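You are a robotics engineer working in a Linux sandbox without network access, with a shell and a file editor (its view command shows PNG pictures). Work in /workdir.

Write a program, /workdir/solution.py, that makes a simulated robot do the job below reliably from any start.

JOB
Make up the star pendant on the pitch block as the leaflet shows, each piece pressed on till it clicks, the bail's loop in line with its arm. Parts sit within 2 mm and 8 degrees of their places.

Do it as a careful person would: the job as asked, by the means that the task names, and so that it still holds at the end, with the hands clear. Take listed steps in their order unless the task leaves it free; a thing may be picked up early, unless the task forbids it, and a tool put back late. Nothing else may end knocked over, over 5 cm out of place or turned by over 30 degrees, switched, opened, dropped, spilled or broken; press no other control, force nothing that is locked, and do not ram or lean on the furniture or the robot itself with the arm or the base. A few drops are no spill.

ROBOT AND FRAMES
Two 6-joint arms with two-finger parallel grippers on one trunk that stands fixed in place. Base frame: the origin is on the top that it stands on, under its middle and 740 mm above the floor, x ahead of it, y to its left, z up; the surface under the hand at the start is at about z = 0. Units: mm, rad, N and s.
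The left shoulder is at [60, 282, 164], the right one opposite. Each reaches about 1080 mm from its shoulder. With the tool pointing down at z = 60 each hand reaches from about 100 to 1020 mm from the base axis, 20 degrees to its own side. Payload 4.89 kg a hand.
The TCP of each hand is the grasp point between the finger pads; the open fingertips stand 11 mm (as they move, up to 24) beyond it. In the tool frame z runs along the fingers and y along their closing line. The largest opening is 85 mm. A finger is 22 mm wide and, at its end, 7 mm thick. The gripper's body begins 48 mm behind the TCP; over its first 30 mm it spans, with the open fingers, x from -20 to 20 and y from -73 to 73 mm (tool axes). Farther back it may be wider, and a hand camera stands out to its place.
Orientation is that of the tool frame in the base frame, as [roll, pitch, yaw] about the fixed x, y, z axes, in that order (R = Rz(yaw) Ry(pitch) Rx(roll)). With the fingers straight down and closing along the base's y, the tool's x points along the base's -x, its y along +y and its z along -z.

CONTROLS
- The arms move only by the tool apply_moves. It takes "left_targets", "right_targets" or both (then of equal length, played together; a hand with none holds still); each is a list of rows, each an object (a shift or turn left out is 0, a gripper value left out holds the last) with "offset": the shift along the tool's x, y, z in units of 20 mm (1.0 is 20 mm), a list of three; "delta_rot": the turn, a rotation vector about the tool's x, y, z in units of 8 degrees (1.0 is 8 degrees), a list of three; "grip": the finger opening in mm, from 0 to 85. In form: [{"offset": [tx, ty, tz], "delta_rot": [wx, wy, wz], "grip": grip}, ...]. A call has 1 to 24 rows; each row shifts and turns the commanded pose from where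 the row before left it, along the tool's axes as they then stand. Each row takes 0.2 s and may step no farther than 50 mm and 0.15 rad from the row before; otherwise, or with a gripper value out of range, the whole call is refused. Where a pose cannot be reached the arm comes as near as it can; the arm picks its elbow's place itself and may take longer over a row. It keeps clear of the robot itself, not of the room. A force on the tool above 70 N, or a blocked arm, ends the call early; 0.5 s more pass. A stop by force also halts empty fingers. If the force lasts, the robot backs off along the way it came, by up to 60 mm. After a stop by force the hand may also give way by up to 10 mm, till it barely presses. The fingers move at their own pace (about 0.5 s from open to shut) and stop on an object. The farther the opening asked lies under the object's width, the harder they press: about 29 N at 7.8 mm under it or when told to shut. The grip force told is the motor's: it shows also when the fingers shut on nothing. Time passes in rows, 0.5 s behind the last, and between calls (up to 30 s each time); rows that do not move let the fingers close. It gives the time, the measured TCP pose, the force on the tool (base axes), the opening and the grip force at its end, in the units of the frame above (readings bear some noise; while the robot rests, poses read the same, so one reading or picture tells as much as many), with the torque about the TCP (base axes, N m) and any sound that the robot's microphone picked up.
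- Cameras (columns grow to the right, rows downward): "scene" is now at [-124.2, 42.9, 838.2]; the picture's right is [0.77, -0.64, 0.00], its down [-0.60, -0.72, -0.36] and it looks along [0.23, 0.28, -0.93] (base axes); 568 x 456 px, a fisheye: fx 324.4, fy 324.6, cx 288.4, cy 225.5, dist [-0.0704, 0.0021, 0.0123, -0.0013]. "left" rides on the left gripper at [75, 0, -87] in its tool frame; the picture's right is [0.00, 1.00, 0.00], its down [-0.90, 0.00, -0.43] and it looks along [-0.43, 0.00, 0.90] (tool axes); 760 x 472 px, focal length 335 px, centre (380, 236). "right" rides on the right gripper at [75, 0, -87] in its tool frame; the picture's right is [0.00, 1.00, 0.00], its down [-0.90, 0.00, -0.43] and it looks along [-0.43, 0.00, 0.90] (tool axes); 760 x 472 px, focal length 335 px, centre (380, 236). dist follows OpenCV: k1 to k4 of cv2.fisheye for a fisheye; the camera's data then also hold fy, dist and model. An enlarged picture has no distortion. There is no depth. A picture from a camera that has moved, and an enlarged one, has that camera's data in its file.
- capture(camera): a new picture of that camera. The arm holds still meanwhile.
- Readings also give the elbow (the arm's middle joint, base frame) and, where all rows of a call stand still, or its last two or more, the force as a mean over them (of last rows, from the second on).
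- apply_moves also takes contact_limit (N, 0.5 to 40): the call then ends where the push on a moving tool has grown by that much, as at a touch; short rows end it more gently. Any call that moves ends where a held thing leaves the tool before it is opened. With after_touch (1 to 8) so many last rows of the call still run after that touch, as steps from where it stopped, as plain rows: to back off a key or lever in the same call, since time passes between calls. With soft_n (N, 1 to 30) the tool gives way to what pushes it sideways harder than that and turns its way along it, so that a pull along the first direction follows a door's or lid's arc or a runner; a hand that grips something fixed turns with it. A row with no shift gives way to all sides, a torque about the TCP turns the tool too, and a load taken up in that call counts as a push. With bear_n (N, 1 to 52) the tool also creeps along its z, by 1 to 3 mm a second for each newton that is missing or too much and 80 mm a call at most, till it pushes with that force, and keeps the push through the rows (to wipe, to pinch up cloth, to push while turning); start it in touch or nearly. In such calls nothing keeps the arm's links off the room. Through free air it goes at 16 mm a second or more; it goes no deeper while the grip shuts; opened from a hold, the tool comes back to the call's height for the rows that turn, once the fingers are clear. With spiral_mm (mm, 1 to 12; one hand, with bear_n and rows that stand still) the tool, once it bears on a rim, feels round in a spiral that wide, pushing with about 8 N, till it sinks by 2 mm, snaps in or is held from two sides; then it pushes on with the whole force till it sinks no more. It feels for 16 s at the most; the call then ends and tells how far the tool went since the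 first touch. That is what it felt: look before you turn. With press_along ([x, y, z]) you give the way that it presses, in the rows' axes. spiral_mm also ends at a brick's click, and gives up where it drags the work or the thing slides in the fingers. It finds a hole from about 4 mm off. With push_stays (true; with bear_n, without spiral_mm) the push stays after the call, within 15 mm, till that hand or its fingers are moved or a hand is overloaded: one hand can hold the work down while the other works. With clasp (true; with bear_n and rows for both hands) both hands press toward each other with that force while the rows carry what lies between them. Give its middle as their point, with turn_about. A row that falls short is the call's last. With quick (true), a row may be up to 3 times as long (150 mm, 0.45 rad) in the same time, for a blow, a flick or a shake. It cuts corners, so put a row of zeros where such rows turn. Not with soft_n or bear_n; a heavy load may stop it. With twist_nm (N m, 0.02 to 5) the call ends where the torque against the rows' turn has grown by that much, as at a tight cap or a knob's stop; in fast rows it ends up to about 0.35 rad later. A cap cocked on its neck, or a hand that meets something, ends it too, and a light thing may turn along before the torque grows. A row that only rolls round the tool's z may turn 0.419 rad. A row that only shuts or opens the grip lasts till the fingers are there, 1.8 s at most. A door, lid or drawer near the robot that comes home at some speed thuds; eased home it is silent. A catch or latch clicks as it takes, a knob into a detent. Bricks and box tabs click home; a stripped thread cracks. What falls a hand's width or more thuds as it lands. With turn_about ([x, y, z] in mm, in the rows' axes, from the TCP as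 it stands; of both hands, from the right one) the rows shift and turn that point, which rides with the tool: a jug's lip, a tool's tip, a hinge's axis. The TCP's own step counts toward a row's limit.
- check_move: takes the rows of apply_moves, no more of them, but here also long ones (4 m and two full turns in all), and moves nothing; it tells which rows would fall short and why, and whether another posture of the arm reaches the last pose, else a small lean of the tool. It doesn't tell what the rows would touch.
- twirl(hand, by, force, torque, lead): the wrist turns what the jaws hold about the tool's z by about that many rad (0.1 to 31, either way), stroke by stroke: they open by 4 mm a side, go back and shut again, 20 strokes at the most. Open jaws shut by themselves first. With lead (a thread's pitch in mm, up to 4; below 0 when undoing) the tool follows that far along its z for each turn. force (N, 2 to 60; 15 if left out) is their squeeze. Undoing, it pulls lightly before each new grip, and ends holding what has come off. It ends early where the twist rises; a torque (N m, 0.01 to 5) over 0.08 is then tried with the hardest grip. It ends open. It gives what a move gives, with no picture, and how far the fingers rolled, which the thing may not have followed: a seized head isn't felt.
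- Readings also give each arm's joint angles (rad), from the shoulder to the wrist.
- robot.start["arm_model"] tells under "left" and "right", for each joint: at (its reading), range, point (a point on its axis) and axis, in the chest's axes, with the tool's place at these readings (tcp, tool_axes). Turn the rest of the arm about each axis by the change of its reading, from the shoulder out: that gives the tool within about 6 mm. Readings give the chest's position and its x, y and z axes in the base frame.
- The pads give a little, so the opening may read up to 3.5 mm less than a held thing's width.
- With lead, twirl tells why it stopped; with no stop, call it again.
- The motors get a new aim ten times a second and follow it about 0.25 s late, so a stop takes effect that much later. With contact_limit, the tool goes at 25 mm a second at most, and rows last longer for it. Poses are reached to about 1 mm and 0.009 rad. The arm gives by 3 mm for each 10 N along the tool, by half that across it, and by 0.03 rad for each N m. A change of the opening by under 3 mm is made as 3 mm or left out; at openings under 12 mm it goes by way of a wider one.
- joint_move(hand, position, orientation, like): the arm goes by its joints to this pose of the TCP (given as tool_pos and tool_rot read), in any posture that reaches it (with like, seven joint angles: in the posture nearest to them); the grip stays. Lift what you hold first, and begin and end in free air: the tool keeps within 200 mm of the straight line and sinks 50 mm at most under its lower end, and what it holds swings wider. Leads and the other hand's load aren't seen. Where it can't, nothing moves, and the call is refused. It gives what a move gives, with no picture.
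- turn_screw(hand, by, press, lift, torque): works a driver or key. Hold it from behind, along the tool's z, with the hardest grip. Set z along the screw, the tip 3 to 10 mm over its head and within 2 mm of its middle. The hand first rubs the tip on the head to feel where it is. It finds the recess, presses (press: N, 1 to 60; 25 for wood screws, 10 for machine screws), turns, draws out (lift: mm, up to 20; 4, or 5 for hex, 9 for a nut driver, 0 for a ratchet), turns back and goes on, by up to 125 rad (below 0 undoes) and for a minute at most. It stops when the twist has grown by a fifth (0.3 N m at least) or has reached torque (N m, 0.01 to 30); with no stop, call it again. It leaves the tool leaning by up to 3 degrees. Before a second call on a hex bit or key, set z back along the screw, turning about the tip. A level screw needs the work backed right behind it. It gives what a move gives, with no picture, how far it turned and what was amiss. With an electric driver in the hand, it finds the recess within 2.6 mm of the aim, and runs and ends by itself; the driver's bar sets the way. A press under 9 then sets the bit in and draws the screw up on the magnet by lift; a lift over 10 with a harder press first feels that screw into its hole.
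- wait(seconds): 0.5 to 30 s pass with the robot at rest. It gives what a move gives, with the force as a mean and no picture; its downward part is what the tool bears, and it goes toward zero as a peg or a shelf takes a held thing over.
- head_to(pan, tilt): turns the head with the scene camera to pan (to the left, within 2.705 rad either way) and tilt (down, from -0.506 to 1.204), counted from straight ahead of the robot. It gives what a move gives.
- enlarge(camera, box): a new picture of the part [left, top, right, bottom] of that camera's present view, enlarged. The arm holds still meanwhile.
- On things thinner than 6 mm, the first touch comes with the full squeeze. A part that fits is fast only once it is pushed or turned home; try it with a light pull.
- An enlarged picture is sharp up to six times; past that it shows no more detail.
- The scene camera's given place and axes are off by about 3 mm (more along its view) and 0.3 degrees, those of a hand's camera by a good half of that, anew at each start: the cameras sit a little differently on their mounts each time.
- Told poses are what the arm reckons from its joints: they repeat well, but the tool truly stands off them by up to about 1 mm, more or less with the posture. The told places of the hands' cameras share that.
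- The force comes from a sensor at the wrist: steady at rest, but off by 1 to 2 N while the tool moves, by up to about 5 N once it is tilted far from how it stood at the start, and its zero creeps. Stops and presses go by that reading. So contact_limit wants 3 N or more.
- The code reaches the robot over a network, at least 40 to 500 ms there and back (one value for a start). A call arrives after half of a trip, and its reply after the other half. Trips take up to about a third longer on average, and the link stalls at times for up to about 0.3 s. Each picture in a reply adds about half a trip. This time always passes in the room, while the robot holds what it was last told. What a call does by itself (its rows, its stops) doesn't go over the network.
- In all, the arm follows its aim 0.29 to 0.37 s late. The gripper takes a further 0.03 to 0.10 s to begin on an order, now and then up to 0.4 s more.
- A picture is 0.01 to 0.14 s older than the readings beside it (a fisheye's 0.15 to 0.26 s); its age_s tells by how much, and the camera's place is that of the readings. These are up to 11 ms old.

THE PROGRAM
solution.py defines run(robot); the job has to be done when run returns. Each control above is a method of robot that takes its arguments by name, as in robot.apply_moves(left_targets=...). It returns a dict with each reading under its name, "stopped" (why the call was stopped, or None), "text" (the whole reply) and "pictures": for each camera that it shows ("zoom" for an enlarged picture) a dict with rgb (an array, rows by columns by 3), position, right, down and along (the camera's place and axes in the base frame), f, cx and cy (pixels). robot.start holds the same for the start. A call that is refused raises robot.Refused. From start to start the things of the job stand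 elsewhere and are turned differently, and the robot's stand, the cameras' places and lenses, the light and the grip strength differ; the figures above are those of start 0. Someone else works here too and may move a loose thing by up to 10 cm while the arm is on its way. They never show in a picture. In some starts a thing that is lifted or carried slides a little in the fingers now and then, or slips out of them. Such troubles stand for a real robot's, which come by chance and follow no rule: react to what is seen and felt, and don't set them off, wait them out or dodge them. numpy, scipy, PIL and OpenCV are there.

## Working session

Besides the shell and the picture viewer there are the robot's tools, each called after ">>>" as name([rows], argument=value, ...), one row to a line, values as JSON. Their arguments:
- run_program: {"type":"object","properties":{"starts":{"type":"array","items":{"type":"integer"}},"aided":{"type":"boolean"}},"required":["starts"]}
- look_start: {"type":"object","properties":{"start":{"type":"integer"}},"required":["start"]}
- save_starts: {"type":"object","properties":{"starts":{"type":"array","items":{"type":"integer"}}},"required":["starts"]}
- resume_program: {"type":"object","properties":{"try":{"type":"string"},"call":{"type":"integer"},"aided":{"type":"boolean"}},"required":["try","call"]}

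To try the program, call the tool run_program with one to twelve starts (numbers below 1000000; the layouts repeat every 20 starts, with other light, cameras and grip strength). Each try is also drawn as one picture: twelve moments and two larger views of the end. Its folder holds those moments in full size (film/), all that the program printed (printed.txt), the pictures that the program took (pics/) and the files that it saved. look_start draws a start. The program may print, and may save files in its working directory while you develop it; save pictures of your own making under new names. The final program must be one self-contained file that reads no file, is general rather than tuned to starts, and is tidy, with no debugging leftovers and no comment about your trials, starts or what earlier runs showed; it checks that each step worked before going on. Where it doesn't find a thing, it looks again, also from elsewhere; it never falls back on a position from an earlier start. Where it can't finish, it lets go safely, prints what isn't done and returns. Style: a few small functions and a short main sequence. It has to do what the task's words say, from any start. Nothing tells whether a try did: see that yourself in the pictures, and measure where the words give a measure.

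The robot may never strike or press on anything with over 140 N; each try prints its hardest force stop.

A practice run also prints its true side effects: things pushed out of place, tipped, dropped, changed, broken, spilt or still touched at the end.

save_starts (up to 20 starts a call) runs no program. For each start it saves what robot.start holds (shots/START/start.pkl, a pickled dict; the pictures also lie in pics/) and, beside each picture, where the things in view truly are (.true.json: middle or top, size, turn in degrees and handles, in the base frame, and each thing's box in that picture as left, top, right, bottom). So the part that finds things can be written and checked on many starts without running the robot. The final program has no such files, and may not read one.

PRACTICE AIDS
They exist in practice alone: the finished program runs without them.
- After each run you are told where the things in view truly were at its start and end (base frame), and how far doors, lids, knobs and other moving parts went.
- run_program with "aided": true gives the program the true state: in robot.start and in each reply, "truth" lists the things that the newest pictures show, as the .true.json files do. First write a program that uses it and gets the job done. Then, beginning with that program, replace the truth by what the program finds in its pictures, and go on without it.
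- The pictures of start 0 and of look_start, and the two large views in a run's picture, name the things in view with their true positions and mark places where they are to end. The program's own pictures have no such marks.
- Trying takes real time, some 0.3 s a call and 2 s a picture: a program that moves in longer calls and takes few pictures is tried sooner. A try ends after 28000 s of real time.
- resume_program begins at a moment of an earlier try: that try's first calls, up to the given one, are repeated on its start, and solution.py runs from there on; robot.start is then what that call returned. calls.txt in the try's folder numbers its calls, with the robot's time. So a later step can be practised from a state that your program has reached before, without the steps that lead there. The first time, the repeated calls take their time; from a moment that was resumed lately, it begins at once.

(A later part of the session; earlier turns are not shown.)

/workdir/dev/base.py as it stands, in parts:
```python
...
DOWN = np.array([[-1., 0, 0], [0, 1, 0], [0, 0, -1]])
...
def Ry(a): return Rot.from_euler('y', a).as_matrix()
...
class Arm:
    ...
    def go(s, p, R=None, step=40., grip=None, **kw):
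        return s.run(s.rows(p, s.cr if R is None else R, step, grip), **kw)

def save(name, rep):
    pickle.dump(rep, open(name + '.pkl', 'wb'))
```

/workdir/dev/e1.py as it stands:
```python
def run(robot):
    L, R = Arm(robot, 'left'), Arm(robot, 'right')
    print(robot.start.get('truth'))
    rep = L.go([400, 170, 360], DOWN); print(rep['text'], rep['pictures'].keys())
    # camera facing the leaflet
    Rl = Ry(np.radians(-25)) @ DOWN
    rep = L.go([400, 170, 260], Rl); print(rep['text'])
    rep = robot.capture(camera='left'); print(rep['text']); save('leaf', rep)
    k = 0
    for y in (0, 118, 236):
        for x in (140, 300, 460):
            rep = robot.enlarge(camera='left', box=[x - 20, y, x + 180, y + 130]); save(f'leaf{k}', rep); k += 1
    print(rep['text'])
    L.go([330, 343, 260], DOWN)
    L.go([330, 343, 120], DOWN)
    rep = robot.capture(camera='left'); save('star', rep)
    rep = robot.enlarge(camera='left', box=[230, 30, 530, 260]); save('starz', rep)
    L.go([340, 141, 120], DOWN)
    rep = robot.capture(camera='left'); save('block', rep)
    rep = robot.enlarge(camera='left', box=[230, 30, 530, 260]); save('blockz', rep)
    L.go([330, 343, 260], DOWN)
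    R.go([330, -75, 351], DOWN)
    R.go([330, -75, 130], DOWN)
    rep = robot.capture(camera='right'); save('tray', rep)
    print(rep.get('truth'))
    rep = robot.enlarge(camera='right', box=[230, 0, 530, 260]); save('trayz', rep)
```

>>> run_program(starts=[0], aided=true)

```text
start 0: the program ran to its end; ended at 21 s after 24 calls; force stops 0; side effects: none; picture: runs/003_start0/film.png
truly, at the start (base frame, mm): pitch block middle [312.0, 141.0, 12.0], turned -87.0 degrees; big silver star middle [303.0, 343.0, 17.0], turned -91.0 degrees; amethyst middle [267.0, -126.0, 15.0], turned 76.0 degrees; drilled silver ball middle [384.0, -114.0, 4.0], turned 116.0 degrees; drilled silver ball middle [385.0, -72.0, 4.0], turned -29.0 degrees; leaflet middle [535.0, 170.0, 133.0], turned -89.0 degrees; stone tray middle [303.0, -75.0, 7.0], turned -90.0 degrees
truly, at the end (base frame, mm): pitch block middle [312.0, 141.0, 12.0], turned -87.0 degrees; big silver star middle [303.0, 343.0, 17.0], turned -91.0 degrees; amethyst middle [267.0, -126.0, 15.0], turned 76.0 degrees; garnet setting middle [303.0, -12.0, 12.0], turned -90.0 degrees; turquoise setting middle [349.0, -80.0, 12.0], turned -174.0 degrees; turquoise setting middle [303.0, -138.0, 12.0], turned -90.0 degrees; moonstone setting middle [210.0, -65.0, 5.0], turned -147.0 degrees; drilled silver ball middle [218.0, -121.0, 4.0], turned -137.0 degrees; drilled silver ball middle [384.0, -114.0, 4.0], turned 116.0 degrees; drilled silver ball middle [385.0, -72.0, 4.0], turned -29.0 degrees; drilled silver ball middle [303.0, -96.0, 10.0], turned -25.0 degrees; bail middle [292.0, -65.0, 9.0], turned -121.0 degrees; stone tray middle [303.0, -75.0, 7.0], turned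 -90.0 degrees; plate tray middle [304.0, 343.0, 7.0], turned -91.0 degrees; leaflet middle [535.0, 170.0, 133.0], turned -89.0 degrees
right_tool_pos: [508.6, -237.4, 350.9]
right_tool_rot: [3.142, 0.0, -3.141]
right_ft_force: [0.0, -0.2, 0.0]
right_torque: [0.03, 0.0, 0.0]
right_width: 85.3
right_gripper_force: 0.0
right_joint angles: [0.106, -0.063, 0.0, 1.621, 1.559, 1.571, 0.105]
right_elbow: [31.9, -416.1, 588.0]
left joints allow a turn about the tool's z of: [3.316, -2.618]
chest position: [0.1, 0.0, 164.1]
chest axes: [[1.0, 0.0001, 0.0], [-0.0001, 1.0, 0.0], [0.0, 0.0, 1.0]]
head pan, tilt: [0.876, 1.201]
taken
3.63 times; it has an f, cx and cy of its own
[{'name': 'pitch block', 'centre': [312.0, 141.0, 12.0], 'size': [134.0, 156.0, 24.0], 'yaw': -87.0, 'tilt': 0, 'foot_top_z': [0.0, 24.0]}, {'name': 'big silver star', 'centre': [303.0, 343.0, 17.0], 'size': [102.0, 132.0, 8.0], 'yaw': -91.0, 'tilt': 0, 'foot_top_z': [13.0, 21.0]}, {'name': 'amethyst', 'centre': [267.0, -126.0, 15.0], 'size': [21.0, 21.0, 17.0], 'yaw': 76.0, 'tilt': 0, 'foot_top_z': [6.0, 23.0]}, {'name': 'garnet setting', 'centre': [303.0, -12.0, 12.0], 'size': [12.0, 12.0, 12.0], 'yaw': -90.0, 'tilt': 0, 'foot_top_z': [6.0, 18.0]}, {'name': 'turquoise setting', 'centre': [349.0, -80.0, 12.0], 'size': [12.0, 12.0, 12.0], 'yaw': -174.0, 'tilt': 0, 'foot_top_z': [6.0, 18.0]}, {'name': 'turquoise setting', 'centre': [303.0, -138.0, 12.0], 'size': [12.0, 12.0, 12.0], 'yaw': -90.0, 'tilt': 0, 'foot_top_z': [6.0, 18.0]}, {'name': 'drilled silver ball', 'centre': [218.0, -121.0, 4.0], 'size': [10.0, 10.0, 9.0], 'yaw': -137.0, 'tilt': 0, 'foot_top_z': [0.0, 9.0]}, {'name': 'drilled silver ball', 'centre': [384.0, -114.0, 4.0], 'size': [10.0, 10.0, 9.0], 'yaw': 116.0, 'tilt': 0, 'foot_top_z': [0.0, 9.0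]}, {'name': 'drilled silver ball', 'centre': [385.0, -72.0, 4.0], 'size': [10.0, 10.0, 9.0], 'yaw': -29.0, 'tilt': 0, 'foot_top_z': [0.0, 9.0]}, {'name': 'drilled silver ball', 'centre': [303.0, -96.0, 10.0], 'size': [10.0, 10.0, 9.0], 'yaw': -25.0, 'tilt': 0, 'foot_top_z': [6.0, 15.0]}, {'name': 'bail', 'centre': [292.0, -65.0, 9.0], 'size': [8.0, 15.0, 20.0], 'yaw': -121.0, 'tilt': 101, 'foot_top_z': [3.0, 16.0]}, {'name': 'stone tray', 'centre': [303.0, -75.0, 7.0], 'size': [190.0, 150.0, 13.0], 'yaw': -90.0, 'tilt': 0, 'foot_top_z': [0.0, 13.0]}, {'name': 'plate tray', 'centre': [304.0, 343.0, 7.0], 'size': [130.0, 160.0, 13.0], 'yaw': -91.0, 'tilt': 0, 'foot_top_z': [0.0, 13.0]}, {'name': 'leaflet', 'centre': [535.0, 170.0, 133.0], 'size': [420.0, 193.0, 265.0], 'yaw': -89.0, 'tilt': 0, 'foot_top_z': [0.0, 265.0]}]
```

```bash
cd /workdir/runs/003_start0; ls . pics; cat calls.txt | head -30; head -c 3500 printed.txt
```

```text
.:
block.pkl
blockz.pkl
calls.txt
film
film.png
leaf.pkl
leaf0.pkl
leaf1.pkl
leaf2.pkl
leaf3.pkl
leaf4.pkl
leaf5.pkl
leaf6.pkl
leaf7.pkl
leaf8.pkl
pics
printed.txt
solution.py
star.pkl
starz.pkl
tray.pkl
trayz.pkl

pics:
000_left.json
000_left.png
000_right.json
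000_right.png
000_scene.json
000_scene.png
003_left.json
003_left.png
004_zoom.json
004_zoom.png
005_zoom.json
005_zoom.png
006_zoom.json
006_zoom.png
008_zoom.json
008_zoom.png
009_zoom.json
009_zoom.png
010_zoom.json
010_zoom.png
011_zoom.json
011_zoom.png
012_zoom.json
012_zoom.png
013_zoom.json
013_zoom.png
017_left.json
017_left.png
018_zoom.json
018_zoom.png
020_left.json
020_left.png
021_zoom.json
021_zoom.png
026_right.json
026_right.png
027_zoom.json
027_zoom.png
1 2.2 s apply_moves
2 3.9 s apply_moves
3 4.1 s capture
4 4.4 s enlarge
5 4.7 s enlarge
6 5.0 s enlarge
7 5.3 s enlarge
8 5.6 s enlarge
9 6.0 s enlarge
10 6.3 s enlarge
11 6.6 s enlarge
12 6.9 s enlarge
13 8.9 s apply_moves
14 10.6 s apply_moves
15 10.8 s capture
16 11.1 s enlarge
17 13.3 s apply_moves
18 13.5 s capture
19 13.8 s enlarge
20 16.2 s apply_moves
21 18.5 s apply_moves
22 20.6 s apply_moves
23 20.7 s capture
24 21.1 s enlarge
[{'name': 'pitch block', 'centre': [312.0, 141.0, 12.0], 'size': [134.0, 156.0, 24.0], 'yaw': -87.0, 'tilt': 0, 'foot_top_z': [0.0, 24.0]}, {'name': 'big silver star', 'centre': [303.0, 343.0, 17.0], 'size': [102.0, 132.0, 8.0], 'yaw': -91.0, 'tilt': 0, 'foot_top_z': [13.0, 21.0]}, {'name': 'amethyst', 'centre': [267.0, -126.0, 15.0], 'size': [21.0, 21.0, 17.0], 'yaw': 76.0, 'tilt': 0, 'foot_top_z': [6.0, 23.0]}, {'name': 'drilled silver ball', 'centre': [384.0, -114.0, 4.0], 'size': [10.0, 10.0, 9.0], 'yaw': 116.0, 'tilt': 0, 'foot_top_z': [0.0, 9.0]}, {'name': 'drilled silver ball', 'centre': [385.0, -72.0, 4.0], 'size': [10.0, 10.0, 9.0], 'yaw': -29.0, 'tilt': 0, 'foot_top_z': [0.0, 9.0]}, {'name': 'leaflet', 'centre': [535.0, 170.0, 133.0], 'size': [420.0, 193.0, 265.0], 'yaw': -89.0, 'tilt': 0, 'foot_top_z': [0.0, 265.0]}, {'name': 'stone tray', 'centre': [303.0, -75.0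, 7.0], 'size': [190.0, 150.0, 13.0], 'yaw': -90.0, 'tilt': 0, 'foot_top_z': [0.0, 13.0]}]
time_s: 2.2
left_tool_pos: [399.6, 170.2, 360.0]
left_tool_rot: [3.14, 0.003, -3.141]
left_ft_force: [0.0, 0.9, -0.2]
left_torque: [-0.09, -0.02, 0.0]
left_width: 85.3
left_gripper_force: 0.1
left_joint angles: [0.312, -0.218, 0.0, 1.731, 1.515, 1.573, 0.312]
left_elbow: [-30.0, 441.9, 578.8]
right_tool_pos: [508.6, -237.5, 350.9]
right_tool_rot: [3.142, 0.0, -3.141]
right_ft_force: [0.0, -0.2, 0.0]
right_torque: [0.02, 0.0, 0.0]
right_width: 85.3
right_gripper_force: 0.1
right_joint angles: [0.106, -0.063, 0.0, 1.621, 1.559, 1.571, 0.105]
right_elbow: [33.0, -416.0, 588.1]
left joints allow a turn about the tool's z of: [3.316, -2.618]
chest position: [0.1, 0.0, 164.1]
chest axes: [[1.0, 0.0001, 0.0], [-0.0001, 1.0, 0.0], [0.0, 0.0, 1.0]]
head pan, tilt: [0.876, 1.201] dict_keys([])
time_s: 3.9
left_tool_pos: [399.8, 170.3, 260.4]
left_tool_rot: [-3.14, 0.431, -3.138]
left_ft_force: [1.0, 0.8, 0.9]
left_torque: [-0.1, 0.1, -0.02]
left_width: 85.3
left_gripper_force: 0.0
left_joint angles: [0.41, -0.351, 0.0, 2.238, 2.285, 1.737, 0.379]
left_elbow: [-77.1, 472.1, 563.0]
right_tool_pos: [508.6, -237.4, 350.9]
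right_tool_rot: [3.142, 0.0, -3.141]
right_ft_force: [0.0, -0.2, 0.0]
right_torque: [0.03, 0.0, 0.0]
right_width: 85.3
right_gripper_force: 0.0
right_joint angles: [0.106, -0.063, 0.0, 1.621, 1.559, 1.571, 0.105]
right_elbow: [31.9, -416.1, 588.0]
left joints allow a turn about the tool's z of: [3.316, -2.618]
chest position: [0.1, 0.0, 164.1]
chest axes: [[1.0, 0.0001, 0.0], [-0.0001, 1.0, 0.0], [0.0, 0.0, 1.0]]
head pan, tilt: [0.876, 1.201]
taken
3.63 times; it has an f, cx and cy of its own
[{'name': 'pitch block', 'centre': [312.0, 141.0, 12.0], 'size': [134.0, 156.0, 24.0], 'yaw': -87.0, 'tilt': 0, 'foot_top_z': [0.0, 24.0]}, {'name': 'big silver star', 'centre': [303.0, 343.0, 17.0], 'size': [102.0, 132.0, 8.0], 'yaw': -91.0, 'tilt': 0, 'foot_top_z': [13.0, 21.0]}, {'name': 'amethyst', 'centre': [267.0, -126.0, 15.0], 'size': [21.0, 21.0, 17.0], 'yaw': 76.0, 'tilt': 0, 'foot_top_z': [6.0, 23.0]}, {'name': 'garnet setting', 'centre': [303.0, -12.0, 12.0], 'size': [12.0, 12.0, 12.0], 'yaw': -90.0, 'tilt': 0, 'foot_top_z': [6.0, 18.0]}, {'name': 'turquoise setting', 'centre': [349.0, -80.0, 12.0], 'size': [12.0, 12.0, 12.0], 'yaw': -174.0, 'tilt': 0, 'foot_top_z': [6.0, 18.0]}, {'name': 'turquoise setting', 'centre': [303.0, -138.0, 12.0], 'size': [12.0, 12.0, 12.0], 'yaw': -90.0, 'tilt': 0, 'foot_top_z': [6.0, 18.0]}, {'name': 'drilled silver ball', 'centre': [218.0, -1
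```

```bash
cd /workdir; cat > dev/show.py <<'EOF'
import sys, pickle, numpy as np, cv2
# show.py out.png [-r] [-c cols] [-s scale] files...
a=sys.argv[1:]; out=a.pop(0); rot=False; cols=2; sc=1.0; gain=False
while a[0].startswith('-'):
    o=a.pop(0)
    if o=='-r': rot=True
    if o=='-g': gain=True
    if o=='-c': cols=int(a.pop(0))
    if o=='-s': sc=float(a.pop(0))
ims=[]
for f in a:
    if f.endswith('.pkl'):
        d=pickle.load(open(f,'rb')); p=list(d['pictures'].values())[0] if 'pictures' in d else d
        im=np.ascontiguousarray(p['rgb'][:,:,::-1])
    else: im=cv2.imread(f)
    if rot: im=np.ascontiguousarray(im[::-1,::-1])
    if gain: im=np.clip(im*(235./np.percentile(im,99.7)),0,255).astype(np.uint8)
    if sc!=1: im=cv2.resize(im,None,fx=sc,fy=sc,interpolation=cv2.INTER_CUBIC if sc>1 else cv2.INTER_AREA)
    cv2.putText(im,f.split('/')[-1][:-4],(3,12),0,0.45,(0,255,255),1)
    ims.append(im)
h=max(i.shape[0] for i in ims); w=max(i.shape[1] for i in ims); cols=min(cols,len(ims))
W=np.zeros((h*((len(ims)+cols-1)//cols),w*cols,3),np.uint8)
for k,i in enumerate(ims): W[(k//cols)*h:(k//cols)*h+i.shape[0],(k%cols)*w:(k%cols)*w+i.shape[1]]=i
cv2.imwrite(out,W); print(W.shape)
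EOF
R=runs/003_start0; python3 dev/show.py pics/a.png -r -s 2 $R/leaf.pkl;  python3 dev/show.py pics/b.png -r -g -c 3 $R/leaf{8,7,6,5,4,3,2,1,0}.pkl; python3 dev/show.py pics/c.png -r $R/{star,starz,block,blockz,tray,trayz}.pkl
```

```text
(944, 1520, 3)
(1416, 2280, 3)
(1416, 1520, 3)
```

View /workdir/pics/b.png

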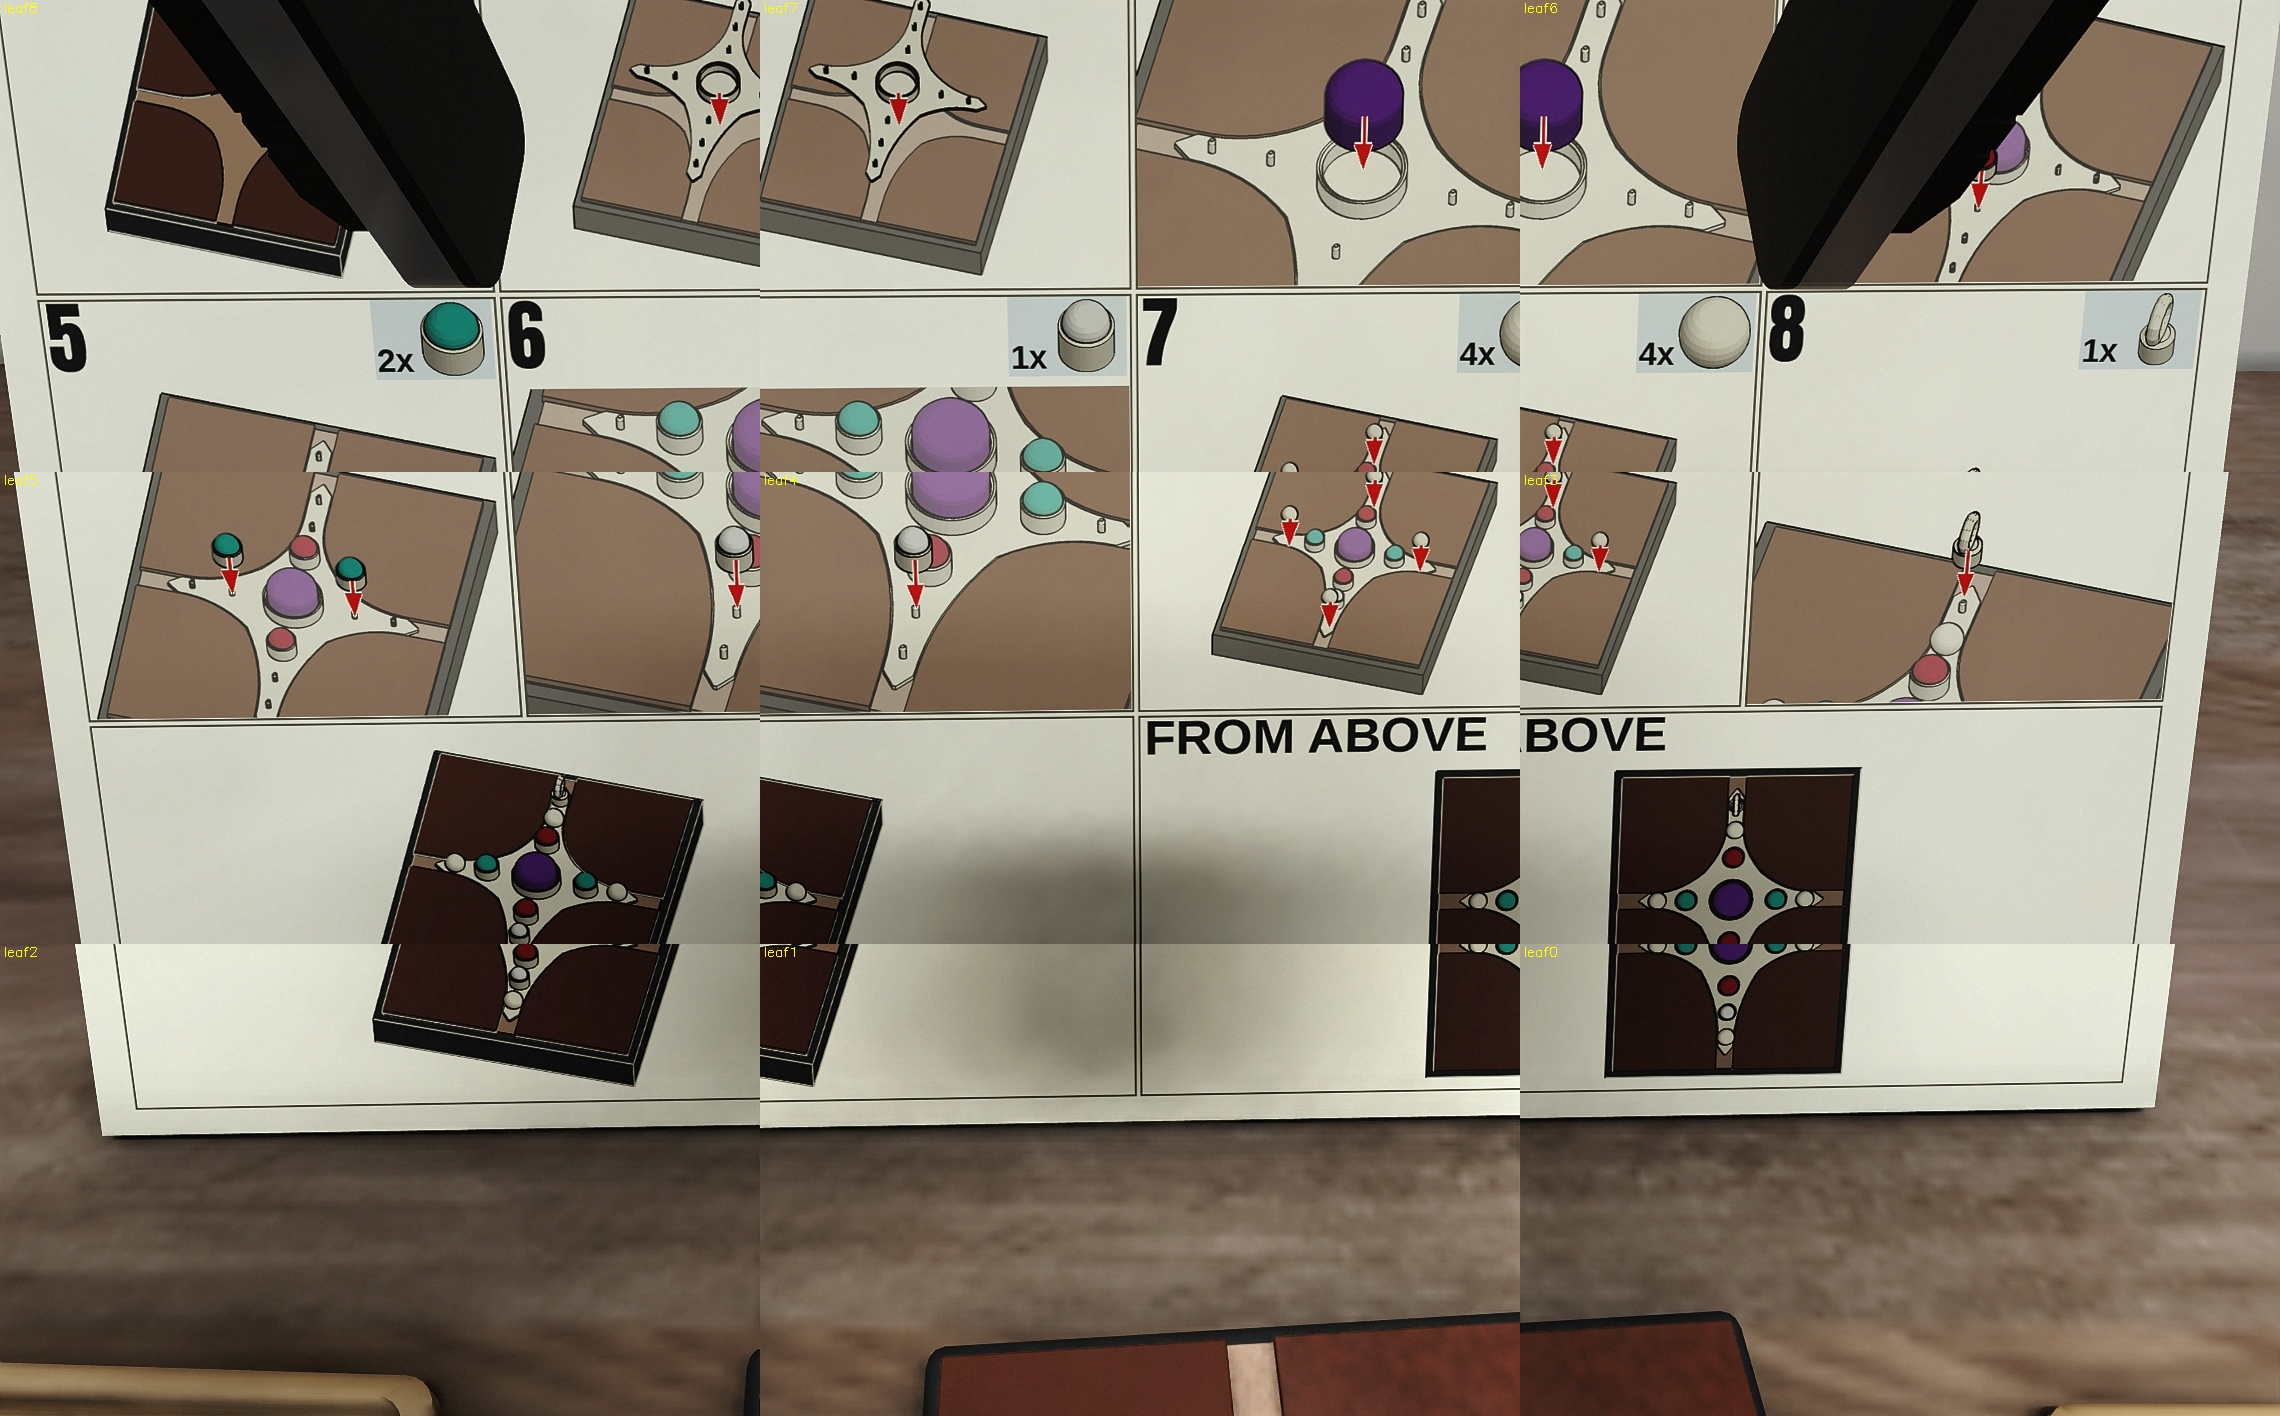

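View /workdir/pics/c.png

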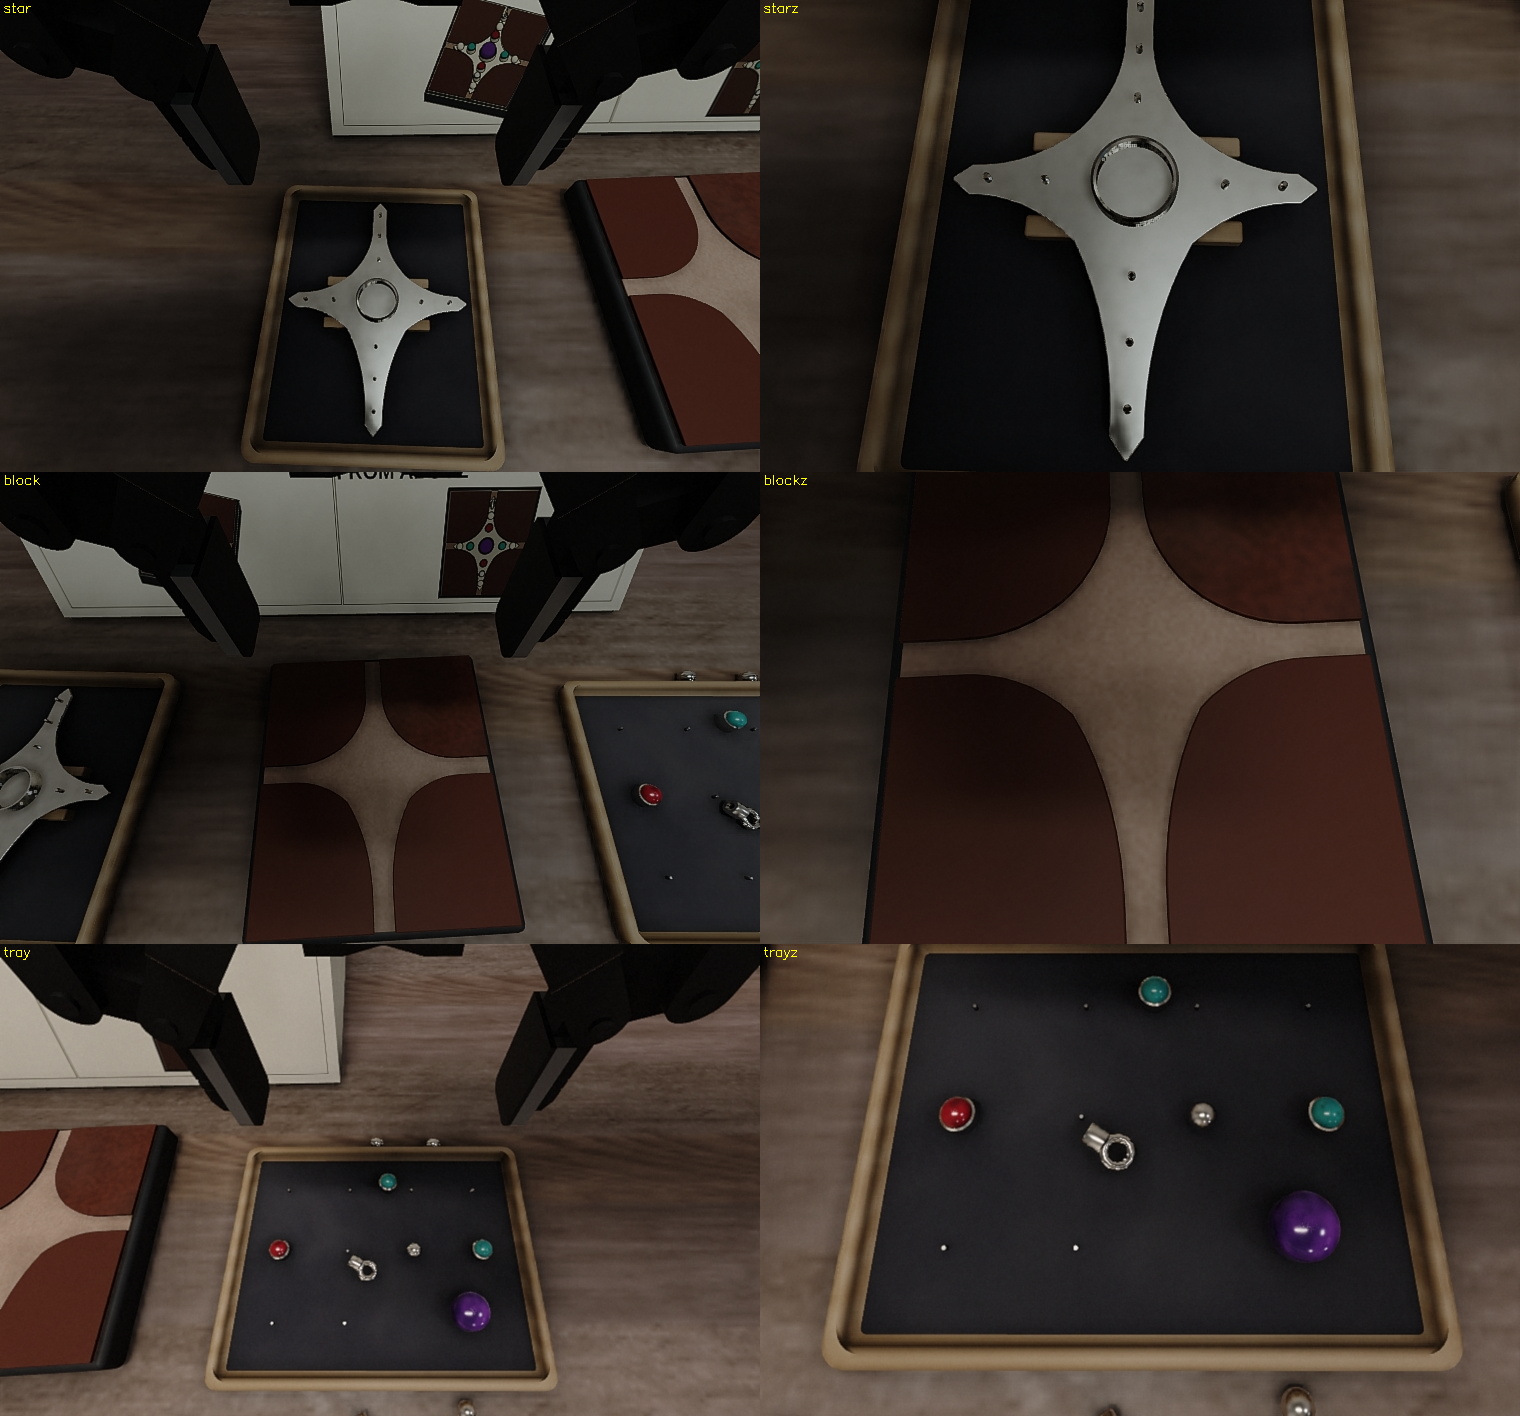

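View /workdir/runs/003_start0/film.png

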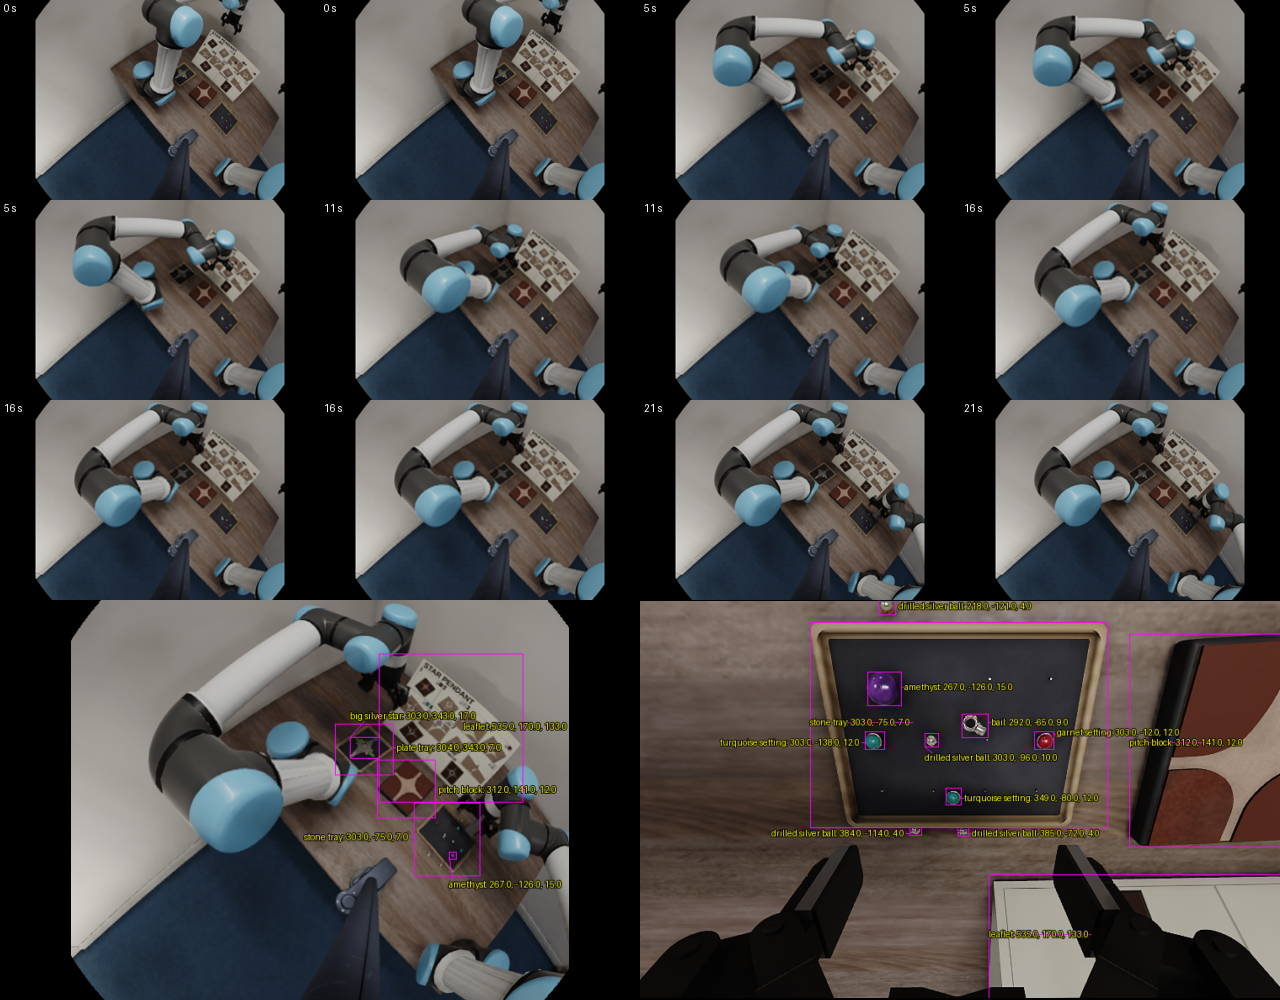

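```bash
cd /workdir; python3 -c "
import pickle,numpy as np
from scipy.spatial.transform import Rotation as Rot
np.set_printoptions(precision=3,suppress=True,linewidth=200)
for s in range(0,20,2):
    d=pickle.load(open(f'shots/{s}/start.pkl','rb'))
    o=[]
    for h in ('left','right'):
        R=Rot.from_euler('xyz',d[h+'_tool_rot']).as_matrix();p=np.array(d[h+'_tool_pos']);c=d['pictures'][h]
        o+=[R.T@(c['position']-p),R.T@c['along'],R.T@c['right']]
    print(s,*o)
"
cat > dev/e2.py <<'EOF'
def run(robot):
    L, R = Arm(robot, 'left'), Arm(robot, 'right')
    for A in (L, R): A.go([A.cp[0], A.cp[1], 390], DOWN)
    L.go([400, 480, 390])
    R.go([330, -80, 390])
    flat = Ry(np.radians(20)) @ DOWN
    R.go([330, -80, 260], flat)
    R.run([{}, {}])
    T = {}
    rep = robot.capture(camera='right'); save('top', rep)
    rep = robot.enlarge(camera='right', box=[190, 60, 570, 296]); save('topz', rep)
    things = rep['truth']
    R.go([330, 230, 260])
    R.run([{}, {}])
    rep = robot.capture(camera='right'); save('mid', rep)
    rep = robot.enlarge(camera='right', box=[190, 60, 570, 296]); save('midz', rep)
    print(len(things))
EOF
cat dev/base.py dev/e2.py > solution.py
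```

```text
0 [ 75.024  -0.091 -87.95 ] [-0.429 -0.001  0.903] [0.    1.    0.001] [ 76.1   -0.69 -86.5 ] [-0.43  -0.001  0.903] [0.    1.    0.001]
2 [ 75.299   0.368 -88.3  ] [-0.432 -0.001  0.902] [0.    1.    0.001] [ 74.      0.621 -86.6  ] [-0.432  0.     0.902] [0.001 1.    0.001]
4 [ 75.524  -0.007 -88.251] [-0.428  0.     0.904] [-0.002  1.    -0.001] [ 76.2     0.234 -86.3  ] [-0.429  0.001  0.903] [ 0.     1.    -0.001]
6 [ 75.3    -0.133 -88.6  ] [-0.43  -0.001  0.903] [0.    1.    0.001] [ 75.199   1.109 -86.5  ] [-0.43  -0.001  0.903] [0.001 1.    0.001]
8 [ 74.9    -0.272 -88.5  ] [-0.431  0.001  0.903] [-0.001  1.    -0.002] [ 76.4     0.506 -86.3  ] [-0.43  -0.001  0.903] [-0.001  1.     0.   ]
10 [ 75.     -0.083 -88.1  ] [-0.431  0.001  0.902] [ 0.001  1.    -0.   ] [ 75.7   -0.49 -86.6 ] [-0.431  0.001  0.902] [ 0.001  1.    -0.   ]
12 [ 75.3    -0.109 -88.4  ] [-0.431 -0.     0.902] [0.002 1.    0.001] [ 74.3     0.895 -86.399] [-0.43  -0.001  0.903] [0.    1.    0.002]
14 [ 75.123   0.13  -88.251] [-0.429 -0.002  0.903] [-0.001  1.     0.001] [ 74.2     0.582 -86.7  ] [-0.429 -0.001  0.903] [-0.     1.     0.001]
16 [ 74.8    -0.108 -88.7  ] [-0.433  0.002  0.902] [ 0.002  1.    -0.001] [ 76.128  -1.106 -86.252] [-0.431  0.002  0.902] [ 0.     1.    -0.002]
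18 [ 75.3     0.078 -88.7  ] [-0.431  0.     0.902] [-0.001  1.    -0.   ] [ 73.773   0.416 -86.652] [-0.431 -0.001  0.902] [-0.     1.     0.001]
```

>>> run_program(starts=[0,1], aided=true)

```text
start 0: the program ran to its end; ended at 15 s after 12 calls; force stops 0; side effects: none; picture: runs/004_start0/film.png
truly, at the start (base frame, mm): pitch block middle [312.0, 141.0, 12.0], turned -87.0 degrees; big silver star middle [303.0, 343.0, 17.0], turned -91.0 degrees; amethyst middle [267.0, -126.0, 15.0], turned 76.0 degrees; drilled silver ball middle [384.0, -114.0, 4.0], turned 116.0 degrees; drilled silver ball middle [385.0, -72.0, 4.0], turned -29.0 degrees; leaflet middle [535.0, 170.0, 133.0], turned -89.0 degrees; stone tray middle [303.0, -75.0, 7.0], turned -90.0 degrees
truly, at the end (base frame, mm): pitch block middle [312.0, 141.0, 12.0], turned -87.0 degrees; big silver star middle [303.0, 343.0, 17.0], turned -91.0 degrees; amethyst middle [267.0, -126.0, 15.0], turned 76.0 degrees; garnet setting middle [303.0, -12.0, 12.0], turned -90.0 degrees; garnet setting middle [207.0, 31.0, 6.0], turned -179.0 degrees; turquoise setting middle [349.0, -80.0, 12.0], turned -174.0 degrees; turquoise setting middle [303.0, -138.0, 12.0], turned -90.0 degrees; moonstone setting middle [210.0, -65.0, 5.0], turned -147.0 degrees; drilled silver ball middle [218.0, -121.0, 4.0], turned -137.0 degrees; drilled silver ball middle [384.0, -114.0, 4.0], turned 116.0 degrees; drilled silver ball middle [385.0, -72.0, 4.0], turned -29.0 degrees; drilled silver ball middle [303.0, -96.0, 10.0], turned -25.0 degrees; bail middle [292.0, -65.0, 9.0], turned -121.0 degrees; leaflet middle [535.0, 170.0, 133.0], turned -89.0 degrees; plate tray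 middle [304.0, 343.0, 7.0], turned -91.0 degrees; stone tray middle [303.0, -75.0, 7.0], turned -90.0 degrees
16

start 1: the program ran to its end; ended at 17 s after 12 calls; force stops 0; side effects: none; picture: runs/004_start1/film.png
truly, at the start (base frame, mm): pitch block middle [303.0, 115.0, 12.0], turned -83.0 degrees; big silver star middle [300.0, 307.0, 17.0], turned -90.0 degrees; leaflet middle [543.0, 162.0, 133.0], turned -78.0 degrees; plate tray middle [301.0, 307.0, 7.0], turned -90.0 degrees; stone tray middle [303.0, -75.0, 7.0], turned -90.0 degrees
truly, at the end (base frame, mm): pitch block middle [303.0, 115.0, 12.0], turned -83.0 degrees; big silver star middle [300.0, 307.0, 17.0], turned -90.0 degrees; amethyst middle [362.0, -21.0, 15.0], turned -33.0 degrees; garnet setting middle [314.0, -54.0, 12.0], turned 81.0 degrees; garnet setting middle [216.0, 2.0, 6.0], turned -84.0 degrees; turquoise setting middle [242.0, -134.0, 12.0], turned 116.0 degrees; turquoise setting middle [274.0, -93.0, 12.0], turned 86.0 degrees; moonstone setting middle [212.0, -28.0, 5.0], turned -164.0 degrees; drilled silver ball middle [283.0, -80.0, 11.0], turned 111.0 degrees; drilled silver ball middle [357.0, -179.0, 4.0], turned -176.0 degrees; drilled silver ball middle [363.0, -85.0, 10.0], turned 158.0 degrees; drilled silver ball middle [274.0, -137.0, 10.0], turned -69.0 degrees; bail middle [277.0, -42.0, 9.0], turned 128.0 degrees; plate tray middle [301.0, 307.0, 7.0], turned -90.0 degrees; leaflet middle [543.0, 162.0, 133.0], turned -78.0 degrees; stone tray middle [303.0, -75.0, 7.0], turned -90.0 degrees
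16
```

```bash
cd /workdir; python3 dev/show.py pics/a.png -r runs/004_start{0,1}/{top,topz}.pkl runs/004_start1/{mid,midz}.pkl
```

```text
(1416, 1520, 3)
```

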